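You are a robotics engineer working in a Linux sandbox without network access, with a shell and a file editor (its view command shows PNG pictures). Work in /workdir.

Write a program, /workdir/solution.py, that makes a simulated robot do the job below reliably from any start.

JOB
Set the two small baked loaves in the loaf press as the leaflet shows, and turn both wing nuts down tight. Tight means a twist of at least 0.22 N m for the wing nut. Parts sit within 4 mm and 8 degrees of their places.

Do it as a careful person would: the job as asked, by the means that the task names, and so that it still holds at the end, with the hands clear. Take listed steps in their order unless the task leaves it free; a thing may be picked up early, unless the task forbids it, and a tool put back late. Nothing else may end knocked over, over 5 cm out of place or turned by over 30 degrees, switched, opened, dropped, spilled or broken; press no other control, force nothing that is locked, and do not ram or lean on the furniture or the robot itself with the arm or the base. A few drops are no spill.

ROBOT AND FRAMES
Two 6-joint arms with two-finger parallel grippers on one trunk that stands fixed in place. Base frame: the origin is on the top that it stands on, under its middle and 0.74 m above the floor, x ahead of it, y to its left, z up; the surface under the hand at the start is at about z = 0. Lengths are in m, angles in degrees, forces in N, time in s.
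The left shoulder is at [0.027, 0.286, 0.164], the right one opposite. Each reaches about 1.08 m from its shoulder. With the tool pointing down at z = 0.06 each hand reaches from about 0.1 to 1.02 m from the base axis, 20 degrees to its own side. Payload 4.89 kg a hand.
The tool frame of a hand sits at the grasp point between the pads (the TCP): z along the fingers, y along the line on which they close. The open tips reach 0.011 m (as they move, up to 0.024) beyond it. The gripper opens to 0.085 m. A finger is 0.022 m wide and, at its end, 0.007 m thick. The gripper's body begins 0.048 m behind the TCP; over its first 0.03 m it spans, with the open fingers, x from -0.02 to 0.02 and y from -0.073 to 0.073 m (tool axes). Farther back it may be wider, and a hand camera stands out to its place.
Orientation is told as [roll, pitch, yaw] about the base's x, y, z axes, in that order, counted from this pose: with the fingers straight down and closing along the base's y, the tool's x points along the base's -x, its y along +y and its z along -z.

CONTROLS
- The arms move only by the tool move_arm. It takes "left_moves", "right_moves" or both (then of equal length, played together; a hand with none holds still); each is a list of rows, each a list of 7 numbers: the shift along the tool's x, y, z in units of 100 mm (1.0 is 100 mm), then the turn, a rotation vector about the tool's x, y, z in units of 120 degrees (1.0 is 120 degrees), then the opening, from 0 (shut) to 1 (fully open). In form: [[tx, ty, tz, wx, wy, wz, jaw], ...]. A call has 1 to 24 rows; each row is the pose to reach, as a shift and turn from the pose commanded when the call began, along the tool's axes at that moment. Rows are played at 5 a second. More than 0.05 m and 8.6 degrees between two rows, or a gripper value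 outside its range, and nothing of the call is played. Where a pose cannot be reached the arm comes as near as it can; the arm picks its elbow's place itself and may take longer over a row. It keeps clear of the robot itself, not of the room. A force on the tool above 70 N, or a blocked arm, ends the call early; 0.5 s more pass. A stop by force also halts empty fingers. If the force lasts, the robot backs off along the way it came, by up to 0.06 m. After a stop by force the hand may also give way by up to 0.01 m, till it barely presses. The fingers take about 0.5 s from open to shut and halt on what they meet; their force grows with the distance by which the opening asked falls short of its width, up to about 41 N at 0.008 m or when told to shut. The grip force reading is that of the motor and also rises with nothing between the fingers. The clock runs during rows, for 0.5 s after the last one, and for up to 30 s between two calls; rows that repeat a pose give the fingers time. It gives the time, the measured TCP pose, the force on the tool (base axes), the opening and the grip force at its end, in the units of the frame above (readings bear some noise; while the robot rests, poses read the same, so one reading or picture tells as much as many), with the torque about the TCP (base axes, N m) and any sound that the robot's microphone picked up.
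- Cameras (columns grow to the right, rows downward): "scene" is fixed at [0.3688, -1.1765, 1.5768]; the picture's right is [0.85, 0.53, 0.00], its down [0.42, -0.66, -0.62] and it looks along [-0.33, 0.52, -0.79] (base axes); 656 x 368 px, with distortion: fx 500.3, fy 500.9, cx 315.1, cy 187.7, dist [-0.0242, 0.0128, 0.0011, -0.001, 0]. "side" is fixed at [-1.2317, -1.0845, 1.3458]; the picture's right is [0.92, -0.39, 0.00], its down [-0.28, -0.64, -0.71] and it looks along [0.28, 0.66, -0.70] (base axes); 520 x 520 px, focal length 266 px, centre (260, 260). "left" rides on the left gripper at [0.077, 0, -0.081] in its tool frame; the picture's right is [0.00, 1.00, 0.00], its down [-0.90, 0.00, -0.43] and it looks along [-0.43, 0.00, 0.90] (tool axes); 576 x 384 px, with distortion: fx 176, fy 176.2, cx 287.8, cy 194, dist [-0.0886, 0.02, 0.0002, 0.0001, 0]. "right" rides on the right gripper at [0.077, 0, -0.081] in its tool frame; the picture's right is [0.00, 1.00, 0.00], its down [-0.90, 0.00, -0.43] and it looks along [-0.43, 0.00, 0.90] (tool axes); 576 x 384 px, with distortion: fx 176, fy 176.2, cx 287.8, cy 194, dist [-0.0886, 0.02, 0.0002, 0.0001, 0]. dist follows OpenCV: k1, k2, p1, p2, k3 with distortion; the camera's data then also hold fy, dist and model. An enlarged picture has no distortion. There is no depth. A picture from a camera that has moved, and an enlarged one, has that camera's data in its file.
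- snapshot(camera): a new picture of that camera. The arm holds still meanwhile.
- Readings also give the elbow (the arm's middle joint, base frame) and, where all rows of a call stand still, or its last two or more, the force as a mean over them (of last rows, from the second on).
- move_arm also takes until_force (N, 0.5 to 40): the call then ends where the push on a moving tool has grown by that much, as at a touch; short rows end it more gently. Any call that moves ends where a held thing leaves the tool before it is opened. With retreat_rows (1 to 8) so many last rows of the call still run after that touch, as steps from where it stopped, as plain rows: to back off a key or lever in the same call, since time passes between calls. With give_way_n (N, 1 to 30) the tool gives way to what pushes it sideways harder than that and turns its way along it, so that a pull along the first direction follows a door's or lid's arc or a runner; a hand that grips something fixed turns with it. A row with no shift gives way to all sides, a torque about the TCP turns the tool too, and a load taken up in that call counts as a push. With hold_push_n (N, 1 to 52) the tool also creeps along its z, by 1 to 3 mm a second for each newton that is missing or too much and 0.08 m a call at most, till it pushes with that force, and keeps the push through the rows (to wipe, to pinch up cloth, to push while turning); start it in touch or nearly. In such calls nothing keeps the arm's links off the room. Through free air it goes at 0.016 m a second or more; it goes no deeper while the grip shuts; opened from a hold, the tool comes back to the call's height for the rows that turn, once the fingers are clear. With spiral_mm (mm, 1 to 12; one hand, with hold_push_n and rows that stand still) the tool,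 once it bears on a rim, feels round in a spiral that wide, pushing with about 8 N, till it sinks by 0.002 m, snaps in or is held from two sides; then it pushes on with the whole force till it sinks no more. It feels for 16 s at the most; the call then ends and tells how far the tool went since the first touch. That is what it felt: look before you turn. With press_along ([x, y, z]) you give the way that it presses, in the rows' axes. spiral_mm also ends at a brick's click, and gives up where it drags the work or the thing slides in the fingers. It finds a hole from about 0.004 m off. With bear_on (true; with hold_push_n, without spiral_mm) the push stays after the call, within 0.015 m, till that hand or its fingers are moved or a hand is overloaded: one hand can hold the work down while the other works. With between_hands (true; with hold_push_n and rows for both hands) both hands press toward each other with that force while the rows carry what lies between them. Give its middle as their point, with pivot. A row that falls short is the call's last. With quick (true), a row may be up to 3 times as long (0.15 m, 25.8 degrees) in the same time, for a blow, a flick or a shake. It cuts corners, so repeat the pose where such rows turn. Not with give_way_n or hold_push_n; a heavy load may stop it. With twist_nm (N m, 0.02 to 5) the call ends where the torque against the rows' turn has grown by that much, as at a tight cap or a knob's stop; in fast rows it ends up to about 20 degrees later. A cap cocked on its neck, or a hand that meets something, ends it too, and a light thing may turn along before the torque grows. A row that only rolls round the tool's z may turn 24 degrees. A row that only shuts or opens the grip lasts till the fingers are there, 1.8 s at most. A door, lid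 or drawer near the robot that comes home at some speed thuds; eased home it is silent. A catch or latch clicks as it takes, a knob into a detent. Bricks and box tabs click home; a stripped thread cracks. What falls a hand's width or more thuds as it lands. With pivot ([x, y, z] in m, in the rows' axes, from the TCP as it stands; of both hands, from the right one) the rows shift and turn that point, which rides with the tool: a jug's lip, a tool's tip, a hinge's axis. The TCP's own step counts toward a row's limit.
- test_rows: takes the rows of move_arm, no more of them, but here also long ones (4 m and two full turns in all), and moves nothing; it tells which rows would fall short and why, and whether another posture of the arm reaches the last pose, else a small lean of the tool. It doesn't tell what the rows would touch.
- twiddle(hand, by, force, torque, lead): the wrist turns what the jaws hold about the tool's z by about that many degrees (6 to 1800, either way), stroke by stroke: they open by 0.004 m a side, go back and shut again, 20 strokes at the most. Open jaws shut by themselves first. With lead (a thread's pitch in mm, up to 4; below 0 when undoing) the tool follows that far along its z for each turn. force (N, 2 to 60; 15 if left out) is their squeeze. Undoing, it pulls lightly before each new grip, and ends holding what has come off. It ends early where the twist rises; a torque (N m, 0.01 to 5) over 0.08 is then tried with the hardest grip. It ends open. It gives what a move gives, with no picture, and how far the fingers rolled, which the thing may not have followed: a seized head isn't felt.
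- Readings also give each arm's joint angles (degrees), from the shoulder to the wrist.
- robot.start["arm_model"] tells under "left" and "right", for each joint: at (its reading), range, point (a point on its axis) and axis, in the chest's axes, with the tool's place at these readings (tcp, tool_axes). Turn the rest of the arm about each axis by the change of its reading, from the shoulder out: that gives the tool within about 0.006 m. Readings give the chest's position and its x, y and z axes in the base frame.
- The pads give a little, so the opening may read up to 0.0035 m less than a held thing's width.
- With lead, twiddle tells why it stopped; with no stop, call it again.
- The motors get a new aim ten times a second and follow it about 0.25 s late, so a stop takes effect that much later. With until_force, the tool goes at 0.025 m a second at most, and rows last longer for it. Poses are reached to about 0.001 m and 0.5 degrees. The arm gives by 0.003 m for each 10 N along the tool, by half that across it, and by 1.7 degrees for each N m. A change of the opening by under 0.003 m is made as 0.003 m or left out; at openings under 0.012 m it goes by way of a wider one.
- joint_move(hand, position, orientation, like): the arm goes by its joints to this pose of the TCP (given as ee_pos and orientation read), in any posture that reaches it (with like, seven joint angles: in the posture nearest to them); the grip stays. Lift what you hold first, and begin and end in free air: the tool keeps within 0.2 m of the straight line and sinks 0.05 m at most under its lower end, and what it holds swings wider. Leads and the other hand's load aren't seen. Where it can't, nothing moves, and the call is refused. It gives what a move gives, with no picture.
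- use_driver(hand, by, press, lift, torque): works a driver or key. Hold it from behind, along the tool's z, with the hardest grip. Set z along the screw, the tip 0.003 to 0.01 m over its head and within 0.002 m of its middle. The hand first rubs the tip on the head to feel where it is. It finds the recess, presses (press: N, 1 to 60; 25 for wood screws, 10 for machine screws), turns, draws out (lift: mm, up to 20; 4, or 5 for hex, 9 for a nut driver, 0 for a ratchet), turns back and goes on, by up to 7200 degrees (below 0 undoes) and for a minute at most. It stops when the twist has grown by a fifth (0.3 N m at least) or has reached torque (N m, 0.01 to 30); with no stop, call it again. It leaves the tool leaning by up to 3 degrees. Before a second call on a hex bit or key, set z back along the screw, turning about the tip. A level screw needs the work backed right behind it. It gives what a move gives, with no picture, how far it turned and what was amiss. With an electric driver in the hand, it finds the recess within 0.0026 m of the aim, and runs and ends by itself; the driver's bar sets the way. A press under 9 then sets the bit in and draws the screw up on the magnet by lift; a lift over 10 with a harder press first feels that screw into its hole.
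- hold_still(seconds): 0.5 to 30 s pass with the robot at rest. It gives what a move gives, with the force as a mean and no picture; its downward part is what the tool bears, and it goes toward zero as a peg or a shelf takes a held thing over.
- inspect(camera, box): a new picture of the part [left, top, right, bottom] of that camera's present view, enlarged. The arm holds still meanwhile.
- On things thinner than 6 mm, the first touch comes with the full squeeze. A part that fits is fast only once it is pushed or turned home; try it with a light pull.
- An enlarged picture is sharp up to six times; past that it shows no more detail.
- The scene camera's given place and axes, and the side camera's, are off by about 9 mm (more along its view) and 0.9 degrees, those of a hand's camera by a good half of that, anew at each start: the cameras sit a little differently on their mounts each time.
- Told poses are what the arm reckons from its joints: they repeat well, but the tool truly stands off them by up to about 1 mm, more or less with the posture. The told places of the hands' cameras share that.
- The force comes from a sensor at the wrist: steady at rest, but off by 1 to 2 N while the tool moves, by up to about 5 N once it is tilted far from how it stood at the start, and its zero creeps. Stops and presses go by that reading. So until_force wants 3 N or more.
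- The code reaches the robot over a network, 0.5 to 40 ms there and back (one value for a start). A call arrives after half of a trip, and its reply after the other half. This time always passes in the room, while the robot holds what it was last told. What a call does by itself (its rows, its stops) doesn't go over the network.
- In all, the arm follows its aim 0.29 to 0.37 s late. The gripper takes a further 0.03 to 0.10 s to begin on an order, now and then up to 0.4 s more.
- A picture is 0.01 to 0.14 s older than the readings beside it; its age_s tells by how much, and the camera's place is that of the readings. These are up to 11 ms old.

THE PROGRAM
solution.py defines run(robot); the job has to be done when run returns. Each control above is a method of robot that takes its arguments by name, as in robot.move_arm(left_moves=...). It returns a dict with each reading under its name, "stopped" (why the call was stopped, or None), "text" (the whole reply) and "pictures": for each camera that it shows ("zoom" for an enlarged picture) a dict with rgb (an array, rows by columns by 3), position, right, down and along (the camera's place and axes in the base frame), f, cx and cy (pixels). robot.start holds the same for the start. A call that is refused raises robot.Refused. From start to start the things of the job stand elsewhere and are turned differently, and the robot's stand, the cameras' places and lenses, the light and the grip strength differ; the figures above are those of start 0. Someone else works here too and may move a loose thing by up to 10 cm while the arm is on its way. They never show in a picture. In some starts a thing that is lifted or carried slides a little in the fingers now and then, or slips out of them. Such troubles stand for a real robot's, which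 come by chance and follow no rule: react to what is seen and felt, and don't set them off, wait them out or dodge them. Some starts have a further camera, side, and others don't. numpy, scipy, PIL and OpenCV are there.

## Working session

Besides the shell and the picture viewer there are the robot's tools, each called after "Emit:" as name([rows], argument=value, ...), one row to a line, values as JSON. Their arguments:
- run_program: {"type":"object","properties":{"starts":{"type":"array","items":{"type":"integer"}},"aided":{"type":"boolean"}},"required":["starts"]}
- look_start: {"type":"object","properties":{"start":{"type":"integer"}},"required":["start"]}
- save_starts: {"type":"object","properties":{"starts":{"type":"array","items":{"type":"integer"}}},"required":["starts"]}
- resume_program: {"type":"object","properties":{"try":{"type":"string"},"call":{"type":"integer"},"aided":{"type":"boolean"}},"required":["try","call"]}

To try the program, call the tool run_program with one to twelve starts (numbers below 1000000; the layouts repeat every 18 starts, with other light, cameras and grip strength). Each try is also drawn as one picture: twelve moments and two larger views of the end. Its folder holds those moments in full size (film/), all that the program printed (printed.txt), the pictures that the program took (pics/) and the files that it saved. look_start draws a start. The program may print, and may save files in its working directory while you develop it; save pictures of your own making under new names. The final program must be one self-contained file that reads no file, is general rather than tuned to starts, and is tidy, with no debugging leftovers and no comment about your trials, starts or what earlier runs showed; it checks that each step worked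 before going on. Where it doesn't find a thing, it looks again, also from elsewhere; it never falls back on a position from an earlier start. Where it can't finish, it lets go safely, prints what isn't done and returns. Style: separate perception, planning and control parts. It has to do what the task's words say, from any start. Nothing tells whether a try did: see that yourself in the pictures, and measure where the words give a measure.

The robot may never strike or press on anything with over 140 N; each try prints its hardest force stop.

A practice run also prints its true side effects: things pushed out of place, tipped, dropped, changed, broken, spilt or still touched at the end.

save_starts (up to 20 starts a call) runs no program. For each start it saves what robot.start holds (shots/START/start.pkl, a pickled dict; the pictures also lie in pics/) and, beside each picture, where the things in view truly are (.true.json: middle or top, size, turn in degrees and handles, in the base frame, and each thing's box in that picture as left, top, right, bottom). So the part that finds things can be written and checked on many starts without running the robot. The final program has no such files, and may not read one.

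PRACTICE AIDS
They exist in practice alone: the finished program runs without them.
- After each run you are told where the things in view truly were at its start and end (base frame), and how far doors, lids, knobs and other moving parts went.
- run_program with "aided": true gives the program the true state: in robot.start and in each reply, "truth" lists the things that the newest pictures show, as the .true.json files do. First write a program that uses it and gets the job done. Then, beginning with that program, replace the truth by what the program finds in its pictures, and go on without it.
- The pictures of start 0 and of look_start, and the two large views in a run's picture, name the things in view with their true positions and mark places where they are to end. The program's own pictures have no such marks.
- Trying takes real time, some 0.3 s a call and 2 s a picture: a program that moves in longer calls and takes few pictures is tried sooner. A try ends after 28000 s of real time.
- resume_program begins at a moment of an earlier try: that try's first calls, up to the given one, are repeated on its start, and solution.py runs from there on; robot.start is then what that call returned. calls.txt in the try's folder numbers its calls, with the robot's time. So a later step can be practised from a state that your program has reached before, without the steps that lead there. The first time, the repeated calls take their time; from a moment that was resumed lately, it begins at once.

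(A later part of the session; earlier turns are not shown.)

```bash
cd /workdir && ls -la src dev && wc -l src/*.py && cat src/a_geometry.py src/b_edges.py
```

```text
dev:
total 72
drwxr-xr-x 2 agent agent 4096 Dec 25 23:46 .
drwxr-xr-x 8 agent agent 4096 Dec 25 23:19 ..
-rw-r--r-- 1 agent agent  439 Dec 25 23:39 build.py
-rw-r--r-- 1 agent agent 4780 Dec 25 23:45 dv.py
-rw-r--r-- 1 agent agent  872 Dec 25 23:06 e1.py
-rw-r--r-- 1 agent agent 1408 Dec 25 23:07 e2.py
-rw-r--r-- 1 agent agent 3275 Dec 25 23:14 e3.py
-rw-r--r-- 1 agent agent 3044 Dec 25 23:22 e4.py
-rw-r--r-- 1 agent agent 3264 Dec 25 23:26 e5.py
-rw-r--r-- 1 agent agent 1708 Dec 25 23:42 e6.py
-rw-r--r-- 1 agent agent  966 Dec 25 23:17 logs.py
-rw-r--r-- 1 agent agent  772 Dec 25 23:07 mont.py
-rw-r--r-- 1 agent agent 4117 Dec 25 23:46 mounts.pkl
-rw-r--r-- 1 agent agent  771 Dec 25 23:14 rec.py
-rw-r--r-- 1 agent agent 1598 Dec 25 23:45 sv.py
-rw-r--r-- 1 agent agent 3493 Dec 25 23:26 xlib.py

src:
total 76
drwxr-xr-x 2 agent agent  4096 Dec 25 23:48 .
drwxr-xr-x 8 agent agent  4096 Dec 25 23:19 ..
-rw-r--r-- 1 agent agent  3761 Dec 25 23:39 a_geometry.py
-rw-r--r-- 1 agent agent 15739 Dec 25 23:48 b_edges.py
-rw-r--r-- 1 agent agent  3779 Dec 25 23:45 c_shapes.py
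-rw-r--r-- 1 agent agent  4551 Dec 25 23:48 d_kinds.py
-rw-r--r-- 1 agent agent 10211 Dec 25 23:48 e_finder.py
-rw-r--r-- 1 agent agent  5039 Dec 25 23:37 m_kinematics.py
-rw-r--r-- 1 agent agent  3886 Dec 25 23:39 n_room.py
-rw-r--r-- 1 agent agent  1153 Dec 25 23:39 o_paths.py
-rw-r--r-- 1 agent agent  5697 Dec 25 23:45 s_arms.py
  122 src/a_geometry.py
  313 src/b_edges.py
   90 src/c_shapes.py
   93 src/d_kinds.py
  201 src/e_finder.py
   92 src/m_kinematics.py
   77 src/n_room.py
   28 src/o_paths.py
  120 src/s_arms.py
 1136 total
import itertools
from dataclasses import dataclass, field

import cv2
import numpy as np
from scipy import ndimage
from scipy.spatial import ConvexHull
from scipy.spatial.transform import Rotation

# ======================================================================================
# Geometry. Poses are 4 x 4 matrices, lengths are in metres and angles in degrees.
# ======================================================================================

MM = 0.001
EX, EY, EZ = np.eye(3)
HANDS = ("left", "right")
DOWN = np.diag([-1.0, 1.0, -1.0, 1.0])  # the tool with its fingers straight down
FULL_OPENING = 0.085
ROW_STEP, ROW_TURN = 0.04, 8.0


def unit(v):
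    v = np.asarray(v, float)
    return v / np.maximum(np.linalg.norm(v, axis=-1, keepdims=True), 1e-12)


def pose(rotation=None, position=(0, 0, 0)):
    T = np.eye(4)
    if rotation is not None:
        T[:3, :3] = rotation
    T[:3, 3] = position
    return T


def shift(x=0.0, y=0.0, z=0.0):
    return pose(None, (x, y, z))


def spin(vector):
    """Rotation matrix of a rotation vector in radians."""
    return cv2.Rodrigues(np.asarray(vector, float))[0]


def turn(axis, degrees):
    return pose(spin(unit(axis) * np.radians(degrees)))


def rotation_vector(R):
    return Rotation.from_matrix(R[:3, :3]).as_rotvec()


def inverse(T):
    return pose(T[:3, :3].T, -T[:3, :3].T @ T[:3, 3])


def transform(T, points):
    return np.asarray(points) @ T[:3, :3].T + T[:3, 3]


def moved(T, offset):
    return pose(T[:3, :3], T[:3, 3] + offset)


def nudged(T, step):
    """The pose shifted by step[:3] and turned about its own origin by step[3:] (radians)."""
    return pose(spin(step[3:]) @ T[:3, :3], T[:3, 3] + step[:3])


def difference(A, B):
    """The step that nudges pose B onto pose A."""
    return np.r_[A[:3, 3] - B[:3, 3], rotation_vector(A[:3, :3] @ B[:3, :3].T)]


def distance(A, B):
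    return np.linalg.norm(A[:3, 3] - B[:3, 3])


def angle(a, b):
    return np.degrees(np.arccos(np.clip(unit(a) @ unit(b), -1, 1)))


def turn_between(A, B):
    return np.degrees(np.linalg.norm(difference(A, B)[3:]))


def aligning(a, b):
    """The smallest rotation that takes direction a to direction b."""
    axis = np.cross(unit(a), unit(b))
    if np.linalg.norm(axis) < 1e-9:
        axis = np.cross(a, EX + 0.3 * EY)
    return turn(axis, angle(a, b))


def heading(direction):
    return np.degrees(np.arctan2(direction[1], direction[0]))
def string_of_balls(first, last, radius, count):
    """Rows of x, y, z and radius: balls evenly spaced from one centre to another."""
    return np.c_[np.linspace(first, last, count), np.full(count, radius)]


def blend(A, B, shares):
    """Poses at the given shares of the straight way from A to B."""
    step = difference(B, A)
    return np.array([nudged(A, share * step) for share in shares])


class Solid:
    """A box with rounded upright edges, for keeping clear of; fully rounded it is a cylinder."""

    def __init__(self, frame, half, radius=0.0, margin=0.0):
        self.frame, self.half, self.radius, self.margin = frame, np.array(half, float), radius, margin
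        extent = np.abs(frame[:3, :3]) @ self.half + margin
        self.low, self.high = frame[:3, 3] - extent, frame[:3, 3] + extent

    def at(self, T, margin=0.0):
        return Solid(T @ self.frame, self.half, self.radius, self.margin + margin)

    def distances(self, points):
        x, y, z = (np.abs((points - self.frame[:3, 3]) @ self.frame[:3, :3]) - self.half).T
        x, y = x + self.radius, y + self.radius
        side = np.hypot(np.maximum(x, 0), np.maximum(y, 0)) + np.minimum(np.maximum(x, y), 0) - self.radius
        return np.hypot(np.maximum(side, 0), np.maximum(z, 0)) + np.minimum(np.maximum(side, z), 0) - self.margin


# ======================================================================================
# Perception: pictures, and fitting a known shape to their edges
# ======================================================================================

PLAIN_GREEN = (-0.19, -0.29)
HUE_SPREAD = 0.05
MATERIALS = {  # the range of each material's hue, counted from the hue of the green board
    "green": ((-0.01, -0.02), (0.02, 0.02)),
    "blue": ((-0.03, 0.39), (0.08, 0.32)),
    "grey": ((0.18, 0.25), (0.25, 0.15)),
    "table": ((0.34, 0.04), (0.41, -0.08)),
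    "orange": ((0.46, -0.17), (0.54, -0.38)),
    "crust": ((0.43, 0.13), (0.64, -0.06)),
}


class Shape:
    """A rigid thing as a union of convex solids, with sample points along its edges."""

    def __init__(self, spacing):
        self.spacing = spacing
        self.solids, self.pieces = [], []  # the face planes and the corners of each solid
        self.samples = np.zeros((0, 15))  # point, tangent, two face normals, crease, rounding, solid

    def add_edge(self, a, b, normal_1, normal_2, crease=True, rounding=0.0, solid=-1):
        count = max(1, round(np.linalg.norm(b - a) / self.spacing))
        rest = np.r_[unit(b - a), normal_1, normal_2, crease, rounding, solid]
        points = a + (b - a) * ((np.arange(count) + 0.5) / count)[:, None]
        self.samples = np.vstack([self.samples, np.c_[points, np.tile(rest, (count, 1))]])

    def add_solid(self, corners, rounding=0.0, creases=True, edges=True):
        """Adds the hull of the corners, grown by the rounding radius."""
        corners = np.asarray(corners, float)
        hull = ConvexHull(corners)
        normals = hull.equations[:, :3]
        for i, neighbours in enumerate(hull.neighbors if edges else ()):
            for j in neighbours[neighbours > i]:
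                bend = angle(normals[i], normals[j])
                if bend > 0.5:
                    a, b = corners[np.intersect1d(hull.simplices[i], hull.simplices[j])]
                    self.add_edge(a, b, normals[i], normals[j], creases and bend > 35, rounding, len(self.solids))
        self.solids.append(np.unique(np.round(hull.equations - [0, 0, 0, 0.7 * rounding], 6), axis=0))
        self.pieces.append(corners + 0.8 * rounding * np.sign(corners - corners.mean(0)))
        return self

    @property
    def corners(self):
        return np.vstack(self.pieces)

    def add_loop(self, points, normal):
        """Adds a closed line drawn on a face, such as the mouth of a hole."""
        for a, b in zip(points, np.roll(points, -1, 0)):
            self.add_edge(a, b, normal, normal)
        return self

    def outline(self, eye, self_hiding=True):
        """Points and tangents of the edges seen from the eye, all in the shape's frame."""
        s = self.samples
        sight = eye - s[:, :3]
        front_1, front_2 = (s[:, 6:9] * sight).sum(1) > 0, (s[:, 9:12] * sight).sum(1) > 0
        seen = (front_1 != front_2) | (front_1 & front_2 & (s[:, 12] > 0))
        s, sight, rim = s[seen], sight[seen], (front_1 != front_2)[seen]
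        outward = unit(s[:, 6:9] + s[:, 9:12])
        across = unit(np.cross(s[:, 3:6], sight))
        across *= np.sign((across * outward).sum(1))[:, None]
        points = s[:, :3] + s[:, 13:14] * np.where(rim[:, None], across, outward)
        if self_hiding and len(self.solids) > 1:
            free = ~self.hides(eye, points, own=s[:, 14])
            points, s = points[free], s[free]
        return points, s[:, 3:6]

    def hides(self, eye, points, margin=-0.2 * MM, own=None):
        """Which of the points the solids hide from the eye."""
        hidden = np.zeros(len(points), bool)
        for index, planes in enumerate(self.solids):
            outside = planes[:, :3] @ eye + planes[:, 3] - margin
            rate = (points - eye) @ planes[:, :3].T
            with np.errstate(divide="ignore", invalid="ignore"):
                crossing = -outside / rate
            enter = np.where(rate < 0, crossing, 0).max(1)
            leave = np.where(rate >= 0, crossing, 1).min(1)
            hit = np.maximum(enter, 0) < np.minimum(leave, 1)
            hidden |= hit if own is None else hit & (own != index)
        return hidden


class View:
    """An undistorted picture from a hand camera, and what is known to block its sight."""

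    def __init__(self, rgb, f, centre, tool, mount, filled=None):
        self.rgb, self.f, self.centre = rgb, f, np.array(centre)
        self.tool, self.camera = tool, tool @ mount
        self.size = np.array(rgb.shape[1::-1])
        self.filled = np.pad(np.ones(self.size[::-1] - 6, bool), 3) if filled is None else filled
        self.blockers = []
        self.green = np.array(PLAIN_GREEN)  # the board's hue as this camera shows it
        self._blurred, self._materials, self._open = {}, None, None

    @property
    def eye(self):
        return self.camera[:3, 3]

    def project(self, points):
        """Pixel places and depths of points of the base frame."""
        local = (np.asarray(points) - self.eye) @ self.camera[:3, :3]
        depth = np.maximum(local[..., 2], 1e-3)
        return self.centre + self.f * local[..., :2] / depth[..., None], depth

    def covers(self, pixels):
        columns, rows = np.moveaxis(np.clip(np.rint(pixels), 0, self.size - 1).astype(int), -1, 0)
        return self.filled[rows, columns]

    def sees(self, points):
        seen = self.covers(self.project(points)[0])
        for shape, T in self.blockers:
            back = inverse(T)
            seen[seen] = ~shape.hides(transform(back, self.eye), transform(back, points[seen]), 0.5 * MM)
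        return seen

    def blurred(self, blur):
        blur = 0.8 * 1.5 ** max(0, round(np.log(max(blur, 0.1) / 0.8) / np.log(1.5)))
        if blur not in self._blurred:
            self._blurred[blur] = cv2.GaussianBlur(self.rgb.astype(np.float32), (0, 0), blur) + 15
        return self._blurred[blur]

    def hues(self):
        """Logarithms of red and blue over green, which shadows leave almost alone."""
        levels = np.log(cv2.GaussianBlur(self.rgb.astype(np.float32), (0, 0), 1.0) + 6)
        return levels[..., ::2] - levels[..., 1:2]

    def material(self, name):
        """How likely each pixel shows the material."""
        if self._materials is None:
            hues, fits = self.hues() - self.green.astype(np.float32), {}
            for key, ends in MATERIALS.items():
                first, last = np.array(ends, np.float32)
                along = np.clip((hues - first) @ (last - first) / ((last - first) ** 2).sum(), 0, 1)
                fits[key] = np.exp(-((hues - first - along[..., None] * (last - first)) ** 2).sum(2) / (2 * HUE_SPREAD ** 2))
            total = sum(fits.values()) + 1e-4
            self._materials = {key: fit / total for key, fit in fits.items()}
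        return self._materials[name]

    def silhouette(self, shape, T, corner=(0, 0), size=None):
        """The pixels that a shape covers, in the whole picture or in a window of it."""
        mask = np.zeros(tuple(self.size if size is None else size)[::-1], np.uint8)
        for piece in shape.pieces:
            pixels, depth = self.project(transform(T, piece))
            outline = cv2.convexHull(np.rint(8 * np.clip(pixels - corner, -1e4, 1e4)).astype(np.int32))
            if depth.max() > 0.01:
                cv2.fillConvexPoly(mask, outline, 1, shift=3)
        return mask

    def open_pixels(self):
        """The pixels that no blocker covers."""
        if self._open is None:
            self._open = self.filled & (sum(self.silhouette(shape, T) for shape, T in self.blockers) == 0)
        return self._open

    def block_by(self, blockers):
        """Sets the (shape, pose) pairs that stand in the camera's sight."""
        self.blockers, self._open = list(blockers), None

    def image_normals(self, points, tangents):
        pixels, depth = self.project(points)
        along = unit(self.project(points + tangents * 1e-4)[0] - pixels)
        return pixels, depth, np.stack([-along[..., 1], along[..., 0]], -1)


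def stitched(views):
    """One view made of several enlargements that were taken from the same place."""
    f = np.mean([view.f for view in views])
    low = np.min([-view.centre * f / view.f for view in views], 0)
    high = np.max([(view.size - view.centre) * f / view.f for view in views], 0)
    size = tuple((high - low).astype(int).tolist())
    total, weight = np.zeros(size[::-1] + (3,), np.float32), np.zeros(size[::-1], np.float32)
    for view in views:
        warp = np.c_[np.eye(2) * f / view.f, -low - view.centre * f / view.f]
        inner = np.pad(np.ones(view.size[::-1] - 4, np.float32), 2)
        share = cv2.warpAffine(cv2.distanceTransform(inner.astype(np.uint8), cv2.DIST_C, 3), warp, size)
        total += share[..., None] * cv2.warpAffine(view.rgb, warp, size, flags=cv2.INTER_CUBIC, borderMode=cv2.BORDER_REPLICATE)
        weight += share
    rgb = (total / np.maximum(weight, 1e-6)[..., None]).astype(np.uint8)
    tool = views[0].tool
    return View(rgb, f, -low, tool, inverse(tool) @ views[0].camera, ndimage.binary_erosion(weight > 0, iterations=3))


def sample(image, pixels):
    pixels = pixels.astype(np.float32)
    return cv2.remap(image, pixels[..., 0], pixels[..., 1], cv2.INTER_LINEAR, borderMode=cv2.BORDER_REPLICATE)


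class EdgeMatch:
    """For each visible edge point of a shape, the strongest picture edges across it."""
    KEPT = 4
    HALF_STRENGTH = 0.06

    def __init__(self, view, shape, T, reach):
        local, tangents = shape.outline(transform(inverse(T), view.eye))
        points = transform(T, local)
        seen = view.sees(points)
        self.view, self.local, self.possible = view, local[seen], len(local)
        self.count = len(self.local)
        if self.count == 0:
            return
        self.pixels, depth, self.normals = view.image_normals(points[seen], tangents[seen] @ T[:3, :3].T)
        self.scale = depth / view.f
        span = max(reach / np.median(self.scale), 4.0)
        step = max(0.75, span / 16)
        offsets = np.arange(-round(span / step) - 2, round(span / step) + 3) * step
        image = view.blurred(step)
        line = self.pixels[:, None] + offsets[:, None] * self.normals[:, None]
        along = (self.normals[:, ::-1] * [1, -1])[:, None] * max(1.5, 1.5 * step)
        profile = sum(sample(image, line + k * along) for k in (-1, 0, 1)) / 3
        slope = (profile[:, 2:] - profile[:, :-2]) / profile.mean(1, keepdims=True)
        grey = slope.mean(2, keepdims=True)
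        strength = np.sqrt(grey[..., 0] ** 2 + 3 * ((slope - grey) ** 2).sum(2))
        before, peak, after = strength[:, :-2], strength[:, 1:-1], strength[:, 2:]
        height = peak - 0.7 * np.percentile(strength, 35, axis=1)[:, None]
        height = np.where((peak > before) & (peak >= after), np.maximum(height, 0), 0)
        place = offsets[2:-2] + step * 0.5 * (before - after) / np.minimum(before - 2 * peak + after, -1e-9)
        best = np.argsort(-height, 1)[:, :self.KEPT]
        height = np.take_along_axis(height, best, 1)
        self.places = np.where(height > 0, np.take_along_axis(place, best, 1), 0)
        self.weights = height ** 2 / (height ** 2 + self.HALF_STRENGTH ** 2) * np.sqrt(height / (height[:, :1] + 1e-9))

    def pull(self, T, width):
        """Per point: the gap to the likeliest edge in metres, its weight, and the way to close it."""
        points = transform(T, self.local)
        pixels, _ = self.view.project(points)
        gaps = (self.places - ((pixels - self.pixels) * self.normals).sum(1)[:, None]) * self.scale[:, None]
        width = np.maximum(width, 0.8 * self.scale)[:, None]
        likely = self.weights * np.exp(-0.5 * (gaps / width) ** 2)
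        total = likely.sum(1) + 1e-12
        lean = ((pixels - self.view.centre) * self.normals).sum(1) / self.view.f
        way = np.c_[self.normals, -lean] @ self.view.camera[:3, :3].T
        return points, (likely * gaps).sum(1) / total, total / (total + 0.15), way, likely.max(1)


@dataclass
class Fit:
    pose: np.ndarray
    score: float  # share of the visible edge points that lie on a picture edge
    seen: float   # share of the edge points that are in sight


EDGE_NOISE = 0.5 * MM


def belief(shift_spread, turn_spread, axes=None):
    """Weights that hold a fit near its guess; the spreads count along the given axes."""
    axes = np.eye(3) if axes is None else axes[:3, :3]
    weights = np.zeros((6, 6))
    weights[:3, :3] = axes @ np.diag(np.ones(3) / np.square(shift_spread)) @ axes.T
    weights[3:, 3:] = axes @ np.diag(np.ones(3) / np.radians(turn_spread) ** 2) @ axes.T
    return weights


def fit_shape(shape, guess, views, reach=4 * MM, hold=None, finest=0.35 * MM):
    """Refines a pose, coarse to fine, until the shape's edges lie on the pictures' edges."""
    hold = belief(0.02, 20) if hold is None else hold
    T, width = guess, reach / 2
    for last in itertools.count():
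        matches = [EdgeMatch(view, shape, T, 2.5 * width + 0.5 * MM) for view in views]
        possible = sum(m.possible for m in matches)
        matches = [m for m in matches if m.count]
        if sum(m.count for m in matches) < 8:
            return Fit(T, 0.0, 0.0)
        for _ in range(4):
            normal, right = hold.copy(), hold @ difference(guess, T)
            for match in matches:
                points, gaps, weights, way, _ = match.pull(T, width)
                rows = np.c_[way, np.cross(points - T[:3, 3], way)]
                weighted = rows.T * weights / max(EDGE_NOISE, 0.5 * width) ** 2
                normal += weighted @ rows
                right += weighted @ gaps
            T = nudged(T, np.linalg.solve(normal, right))
        if width <= finest:
            support = np.concatenate([m.pull(T, 1.5 * finest)[4] for m in matches])
            return Fit(T, float(support.mean()), len(support) / possible)
        width = max(finest, width * 0.55)


def calibrated_mount(mount, views, landmarks, widths=(5, 3, 2, 1.2, 0.8, 0.5, 0.4, 0.4)):
    """Adjusts a camera's mount, and the poses of (shape, pose, hold) landmarks, until all views agree."""
    told, guesses = mount, [T for _, T, _ in landmarks]
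    poses, unknowns = list(guesses), 6 + 6 * len(landmarks)
    for width in MM * np.array(widths):
        normal, right, support = np.zeros((unknowns, unknowns)), np.zeros(unknowns), []
        normal[:6, :6] = belief(8 * MM, 0.8)
        right[:6] = normal[:6, :6] @ difference(told, mount)
        for k, (shape, _, hold) in enumerate(landmarks):
            own = slice(6 * k + 6, 6 * k + 12)
            normal[own, own] += hold
            right[own] += hold @ difference(guesses[k], poses[k])
            for view in views:
                view.camera = view.tool @ mount
                match = EdgeMatch(view, shape, poses[k], 2.5 * width + 0.5 * MM)
                if match.count:
                    points, gaps, weights, way, found = match.pull(poses[k], width)
                    rows = np.zeros((match.count, unknowns))
                    rows[:, :6] = -np.c_[way @ view.tool[:3, :3], np.cross(points - view.eye, way) @ view.tool[:3, :3]]
                    rows[:, own] = np.c_[way, np.cross(points - poses[k][:3, 3], way)]
                    weighted = rows.T * weights / max(EDGE_NOISE, 0.5 * width) ** 2
                    normal += weighted @ rows
                    right += weighted @ gaps
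                    support.append(found.mean())
        step = np.linalg.solve(normal, right).reshape(-1, 6)
        mount, poses = nudged(mount, step[0]), [nudged(T, move) for T, move in zip(poses, step[1:])]
    for view in views:
        view.camera = view.tool @ mount
    return mount, poses, support
```

```bash
cd /workdir && cat src/c_shapes.py src/d_kinds.py
```

```text
# ======================================================================================
# The parts of the loaf press. Each has its origin under its middle and x along its length.
# Their measures are in millimetres.
# ======================================================================================

STUD_X, SHOULDER_Z, STUD_TOP_Z = 125, 100, 136.5
SEAT_X, SEAT_Z = 52, 18


def block(length, width, bottom, top, x=0.0, y=0.0, inset=0.0):
    """Corners of a box given in millimetres."""
    dx, dy = length / 2 - inset, width / 2 - inset
    return MM * np.array(list(itertools.product((x - dx, x + dx), (y - dy, y + dy), (bottom + inset, top - inset))))


def ring(diameter, z, x=0.0, sides=32):
    """Points of a level circle given in millimetres."""
    a = np.arange(sides) * 2 * np.pi / sides
    return MM * np.c_[x + diameter / 2 * np.cos(a), diameter / 2 * np.sin(a), np.full(sides, z)]


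def drum(diameter, bottom, top, x=0.0):
    return np.vstack([ring(diameter, bottom, x), ring(diameter, top, x)])


def rounded_oblong(length, width, radius, z):
    """Points of a level rectangle with round corners given in millimetres."""
    return MM * np.array([(sx * (length / 2 - radius) + radius * np.cos(a), sy * (width / 2 - radius) + radius * np.sin(a), z)
                          for k, (sx, sy) in enumerate(((1, 1), (-1, 1), (-1, -1), (1, -1)))
                          for a in np.radians(90 * k + np.array([0, 30, 60, 90]))])


def tube_shape(diameter, bore, height, spacing):
    shape = Shape(spacing).add_solid(drum(diameter, 0, height))
    return shape.add_loop(ring(bore, height, sides=20), EZ).add_loop(ring(bore, 0, sides=20), -EZ)


def base_shape():
    shape = Shape(7 * MM).add_solid(block(290, 100, 0, 18, inset=3), 3 * MM, creases=False)
    for side in (-1, 1):
        x = side * STUD_X
        shape.add_solid(drum(15, 18, SHOULDER_Z, x))
        shape.add_solid(np.vstack([drum(7.8, SHOULDER_Z, STUD_TOP_Z - 2, x), ring(5.7, STUD_TOP_Z, x)]))
        for end in (-1, 1):
            shape.add_solid(block(3, 66, 17, 22, side * SEAT_X + end * 48.5))
            for y in (-31.5, 31.5):
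                shape.add_solid(block(35, 3, 17, 22, side * SEAT_X + end * 29.5, y))
    return shape


def bar_shape():
    shape = Shape(5 * MM).add_solid(block(284, 32, 0, 14))
    for x in (-STUD_X, STUD_X):
        shape.add_loop(ring(10, 14, x, 16), EZ).add_loop(ring(10, 0, x, 16), -EZ)
    return shape


def mould_shape():
    outer = np.vstack([rounded_oblong(91.5, 57.5, 6, z) for z in (0, 54)])
    return Shape(4 * MM).add_solid(outer).add_loop(rounded_oblong(86.7, 53.3, 3.5, 54), EZ)


def plate_shape():
    shape = Shape(3 * MM).add_solid(block(83, 49, 0, 8, inset=1.7), 1.7 * MM, creases=False)
    return shape.add_solid(np.vstack([drum(16, 8, 25.4), ring(12, 29)]))


WING = [(7, 2.6), (18.7, 6.2), (21, 16.8), (20.6, 18.8), (19, 20.2), (14, 21.1), (12, 20.2), (7, 11.8)]


def nut_shape():
    shape = tube_shape(17, 8.7, 12, 1.5 * MM)
    for side in (-1, 1):
        shape.add_solid(MM * np.array([(side * x, y, z) for x, z in WING for y in (-1.85, 1.85)]))
    return shape


def hand_shape(gap):
    """The fingers and the palm at an opening, as far as they can block the hand camera's sight."""
    y, z = gap / 2 / MM, finger_reach(gap) / MM
    shape = Shape(1).add_solid(block(40, 60, -110, -48), edges=False)
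    for side in (-1, 1):
        pieces = [block(23, 8, z - 38, z + 0.5, y=y + 3.8), block(16, 14, z - 42, z - 6, y=y + 7),
                  np.vstack([block(40, 16, z - 50, z - 37, y=y + 9), block(30, 14, z - 58, z - 44, y=y + 27),
                             block(40, 66, -92, -80, y=36)])]
        for corners in pieces:
            shape.add_solid(corners * [1, side, 1], edges=False)
    return shape


def box_solid(length, width, bottom, top, x=0.0, y=0.0, radius=0.0):
    return Solid(shift(x * MM, y * MM, (bottom + top) / 2 * MM), MM * np.array([length, width, top - bottom]) / 2, radius * MM)


def drum_solid(diameter, bottom, top, x=0.0):
    return box_solid(diameter, diameter, bottom, top, x, radius=diameter / 2)


@dataclass
class Rest:
    """A way in which a part can lie on a level floor."""
    tip: np.ndarray         # its turn from upright
    period: float           # the turn about the vertical that brings it to the same look
    usual: bool = True
    rolls: bool = False     # whether it may also have rolled about its own z
    raised: float = 0.0     # the height of a holder under it


@dataclass
class Kind:
    name: str
    count: int
    material: str
    shape: Shape
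    solids: list
    rests: list
    turns: int              # how many turns about its z leave it looking the same
    flips: bool = False     # whether it is the same upside down
    yaw_step: float = 15.0  # how finely its turn has to be guessed before a fit
    grips: list = field(default_factory=list)

    def __post_init__(self):
        corners = self.shape.corners
        self.middle = (corners.min(0) + corners.max(0)) / 2
        self.radius = np.linalg.norm(corners - self.middle, axis=1).max()
        self.skin = np.vstack([corners, self.shape.samples[:, :3]])
        flips = [np.eye(4), shift(z=2 * self.middle[2]) @ turn(EX, 180)][:1 + self.flips]
        self.symmetries = np.array([turn(EZ, 360 * k / self.turns) @ flip for flip in flips for k in range(self.turns)])

    def lying(self, rest, yaw):
        """Its pose in a rest with its middle at the origin."""
        return turn(EZ, yaw) @ rest.tip @ shift(*-self.middle)


UPRIGHT = np.eye(4)
BASE = Kind("base", 1, "blue", base_shape(),
            [box_solid(290, 100, 0, 22)] + [drum_solid(*size, x) for x in (-STUD_X, STUD_X)
                                            for size in ((15, 18, SHOULDER_Z), (8, SHOULDER_Z, STUD_TOP_Z))],
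            [Rest(UPRIGHT, 180)], turns=2, yaw_step=3)
BAR = Kind("bar", 1, "orange", bar_shape(), [box_solid(284, 32, 0, 14)],
           [Rest(UPRIGHT, 180), Rest(turn(EX, 90), 180, usual=False)], turns=2, flips=True, yaw_step=2)
MOULD = Kind("mould", 2, "grey", mould_shape(),
             [box_solid(91.5, 2.5, 0, 54, y=y) for y in (-27.5, 27.5)]
             + [box_solid(2.5, 57.5, 0, 54, x=x) for x in (-44.5, 44.5)] + [box_solid(91.5, 57.5, 0, 3)],
             [Rest(UPRIGHT, 180), Rest(turn(EX, 90), 360, usual=False), Rest(turn(EY, 90), 360, usual=False),
              Rest(turn(EX, 180), 180, usual=False)], turns=2, yaw_step=7.5)
PLATE = Kind("plate", 2, "grey", plate_shape(), [box_solid(83, 49, 0, 8), drum_solid(16, 8, 29)],
             [Rest(UPRIGHT, 180), Rest(turn(EX, 131), 360, usual=False), Rest(turn(EY, 149), 360, usual=False)],
             turns=2, yaw_step=7.5)
LOAF = Kind("loaf", 2, "crust", Shape(3 * MM).add_solid(block(81, 47, 0, 40, inset=5.5), 5.5 * MM, creases=False),
            [box_solid(82, 48, 0, 40, radius=5)],
            [Rest(UPRIGHT, 180), Rest(turn(EX, 90), 180, usual=False), Rest(turn(EY, 90), 180, usual=False)],
            turns=2, flips=True, yaw_step=7.5)
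SPACER = Kind("spacer", 2, "orange", tube_shape(32, 17.3, 30, 2.5 * MM), [drum_solid(32, 0, 30)],
              [Rest(UPRIGHT, 0), Rest(turn(EX, 90), 180, rolls=True)], turns=24, flips=True, yaw_step=22.5)
WASHER = Kind("washer", 2, "grey", tube_shape(24, 8.8, 4, 2 * MM), [drum_solid(24, 0, 4)],
              [Rest(UPRIGHT, 0, raised=8 * MM), Rest(UPRIGHT, 0)], turns=24, flips=True)
NUT = Kind("wing nut", 2, "grey", nut_shape(), [drum_solid(17, 0, 12), box_solid(42, 3.7, 4, 21)],
           [Rest(UPRIGHT, 180), Rest(turn(EX, 90), 360, rolls=True), Rest(turn(EX, 130), 360, usual=False)],
           turns=2, yaw_step=20)
KINDS = (BASE, BAR, MOULD, PLATE, LOAF, SPACER, WASHER, NUT)

BOARD_SHAPE = Shape(12 * MM).add_solid(block(680, 310, 0, 12, inset=1), 1 * MM, creases=False)
BOARD_SOLID = box_solid(680, 310, 0, 12)
LEAFLET_SHAPE = Shape(12 * MM).add_solid(block(420, 326, -0.5, 0.5, y=163), creases=False)
LEAFLET_SOLID = box_solid(424, 332, -150, 4, y=163)
LEAFLET_BEHIND_BOARD = shift(y=0.164) @ turn(EX, 54)


@dataclass(eq=False)
class Thing:
    kind: Kind
    pose: np.ndarray
    placed: bool = False

    @property
    def middle(self):
        return transform(self.pose, self.kind.middle)

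    def solids(self, margin=0.0):
        return [solid.at(self.pose, margin) for solid in self.kind.solids]
```

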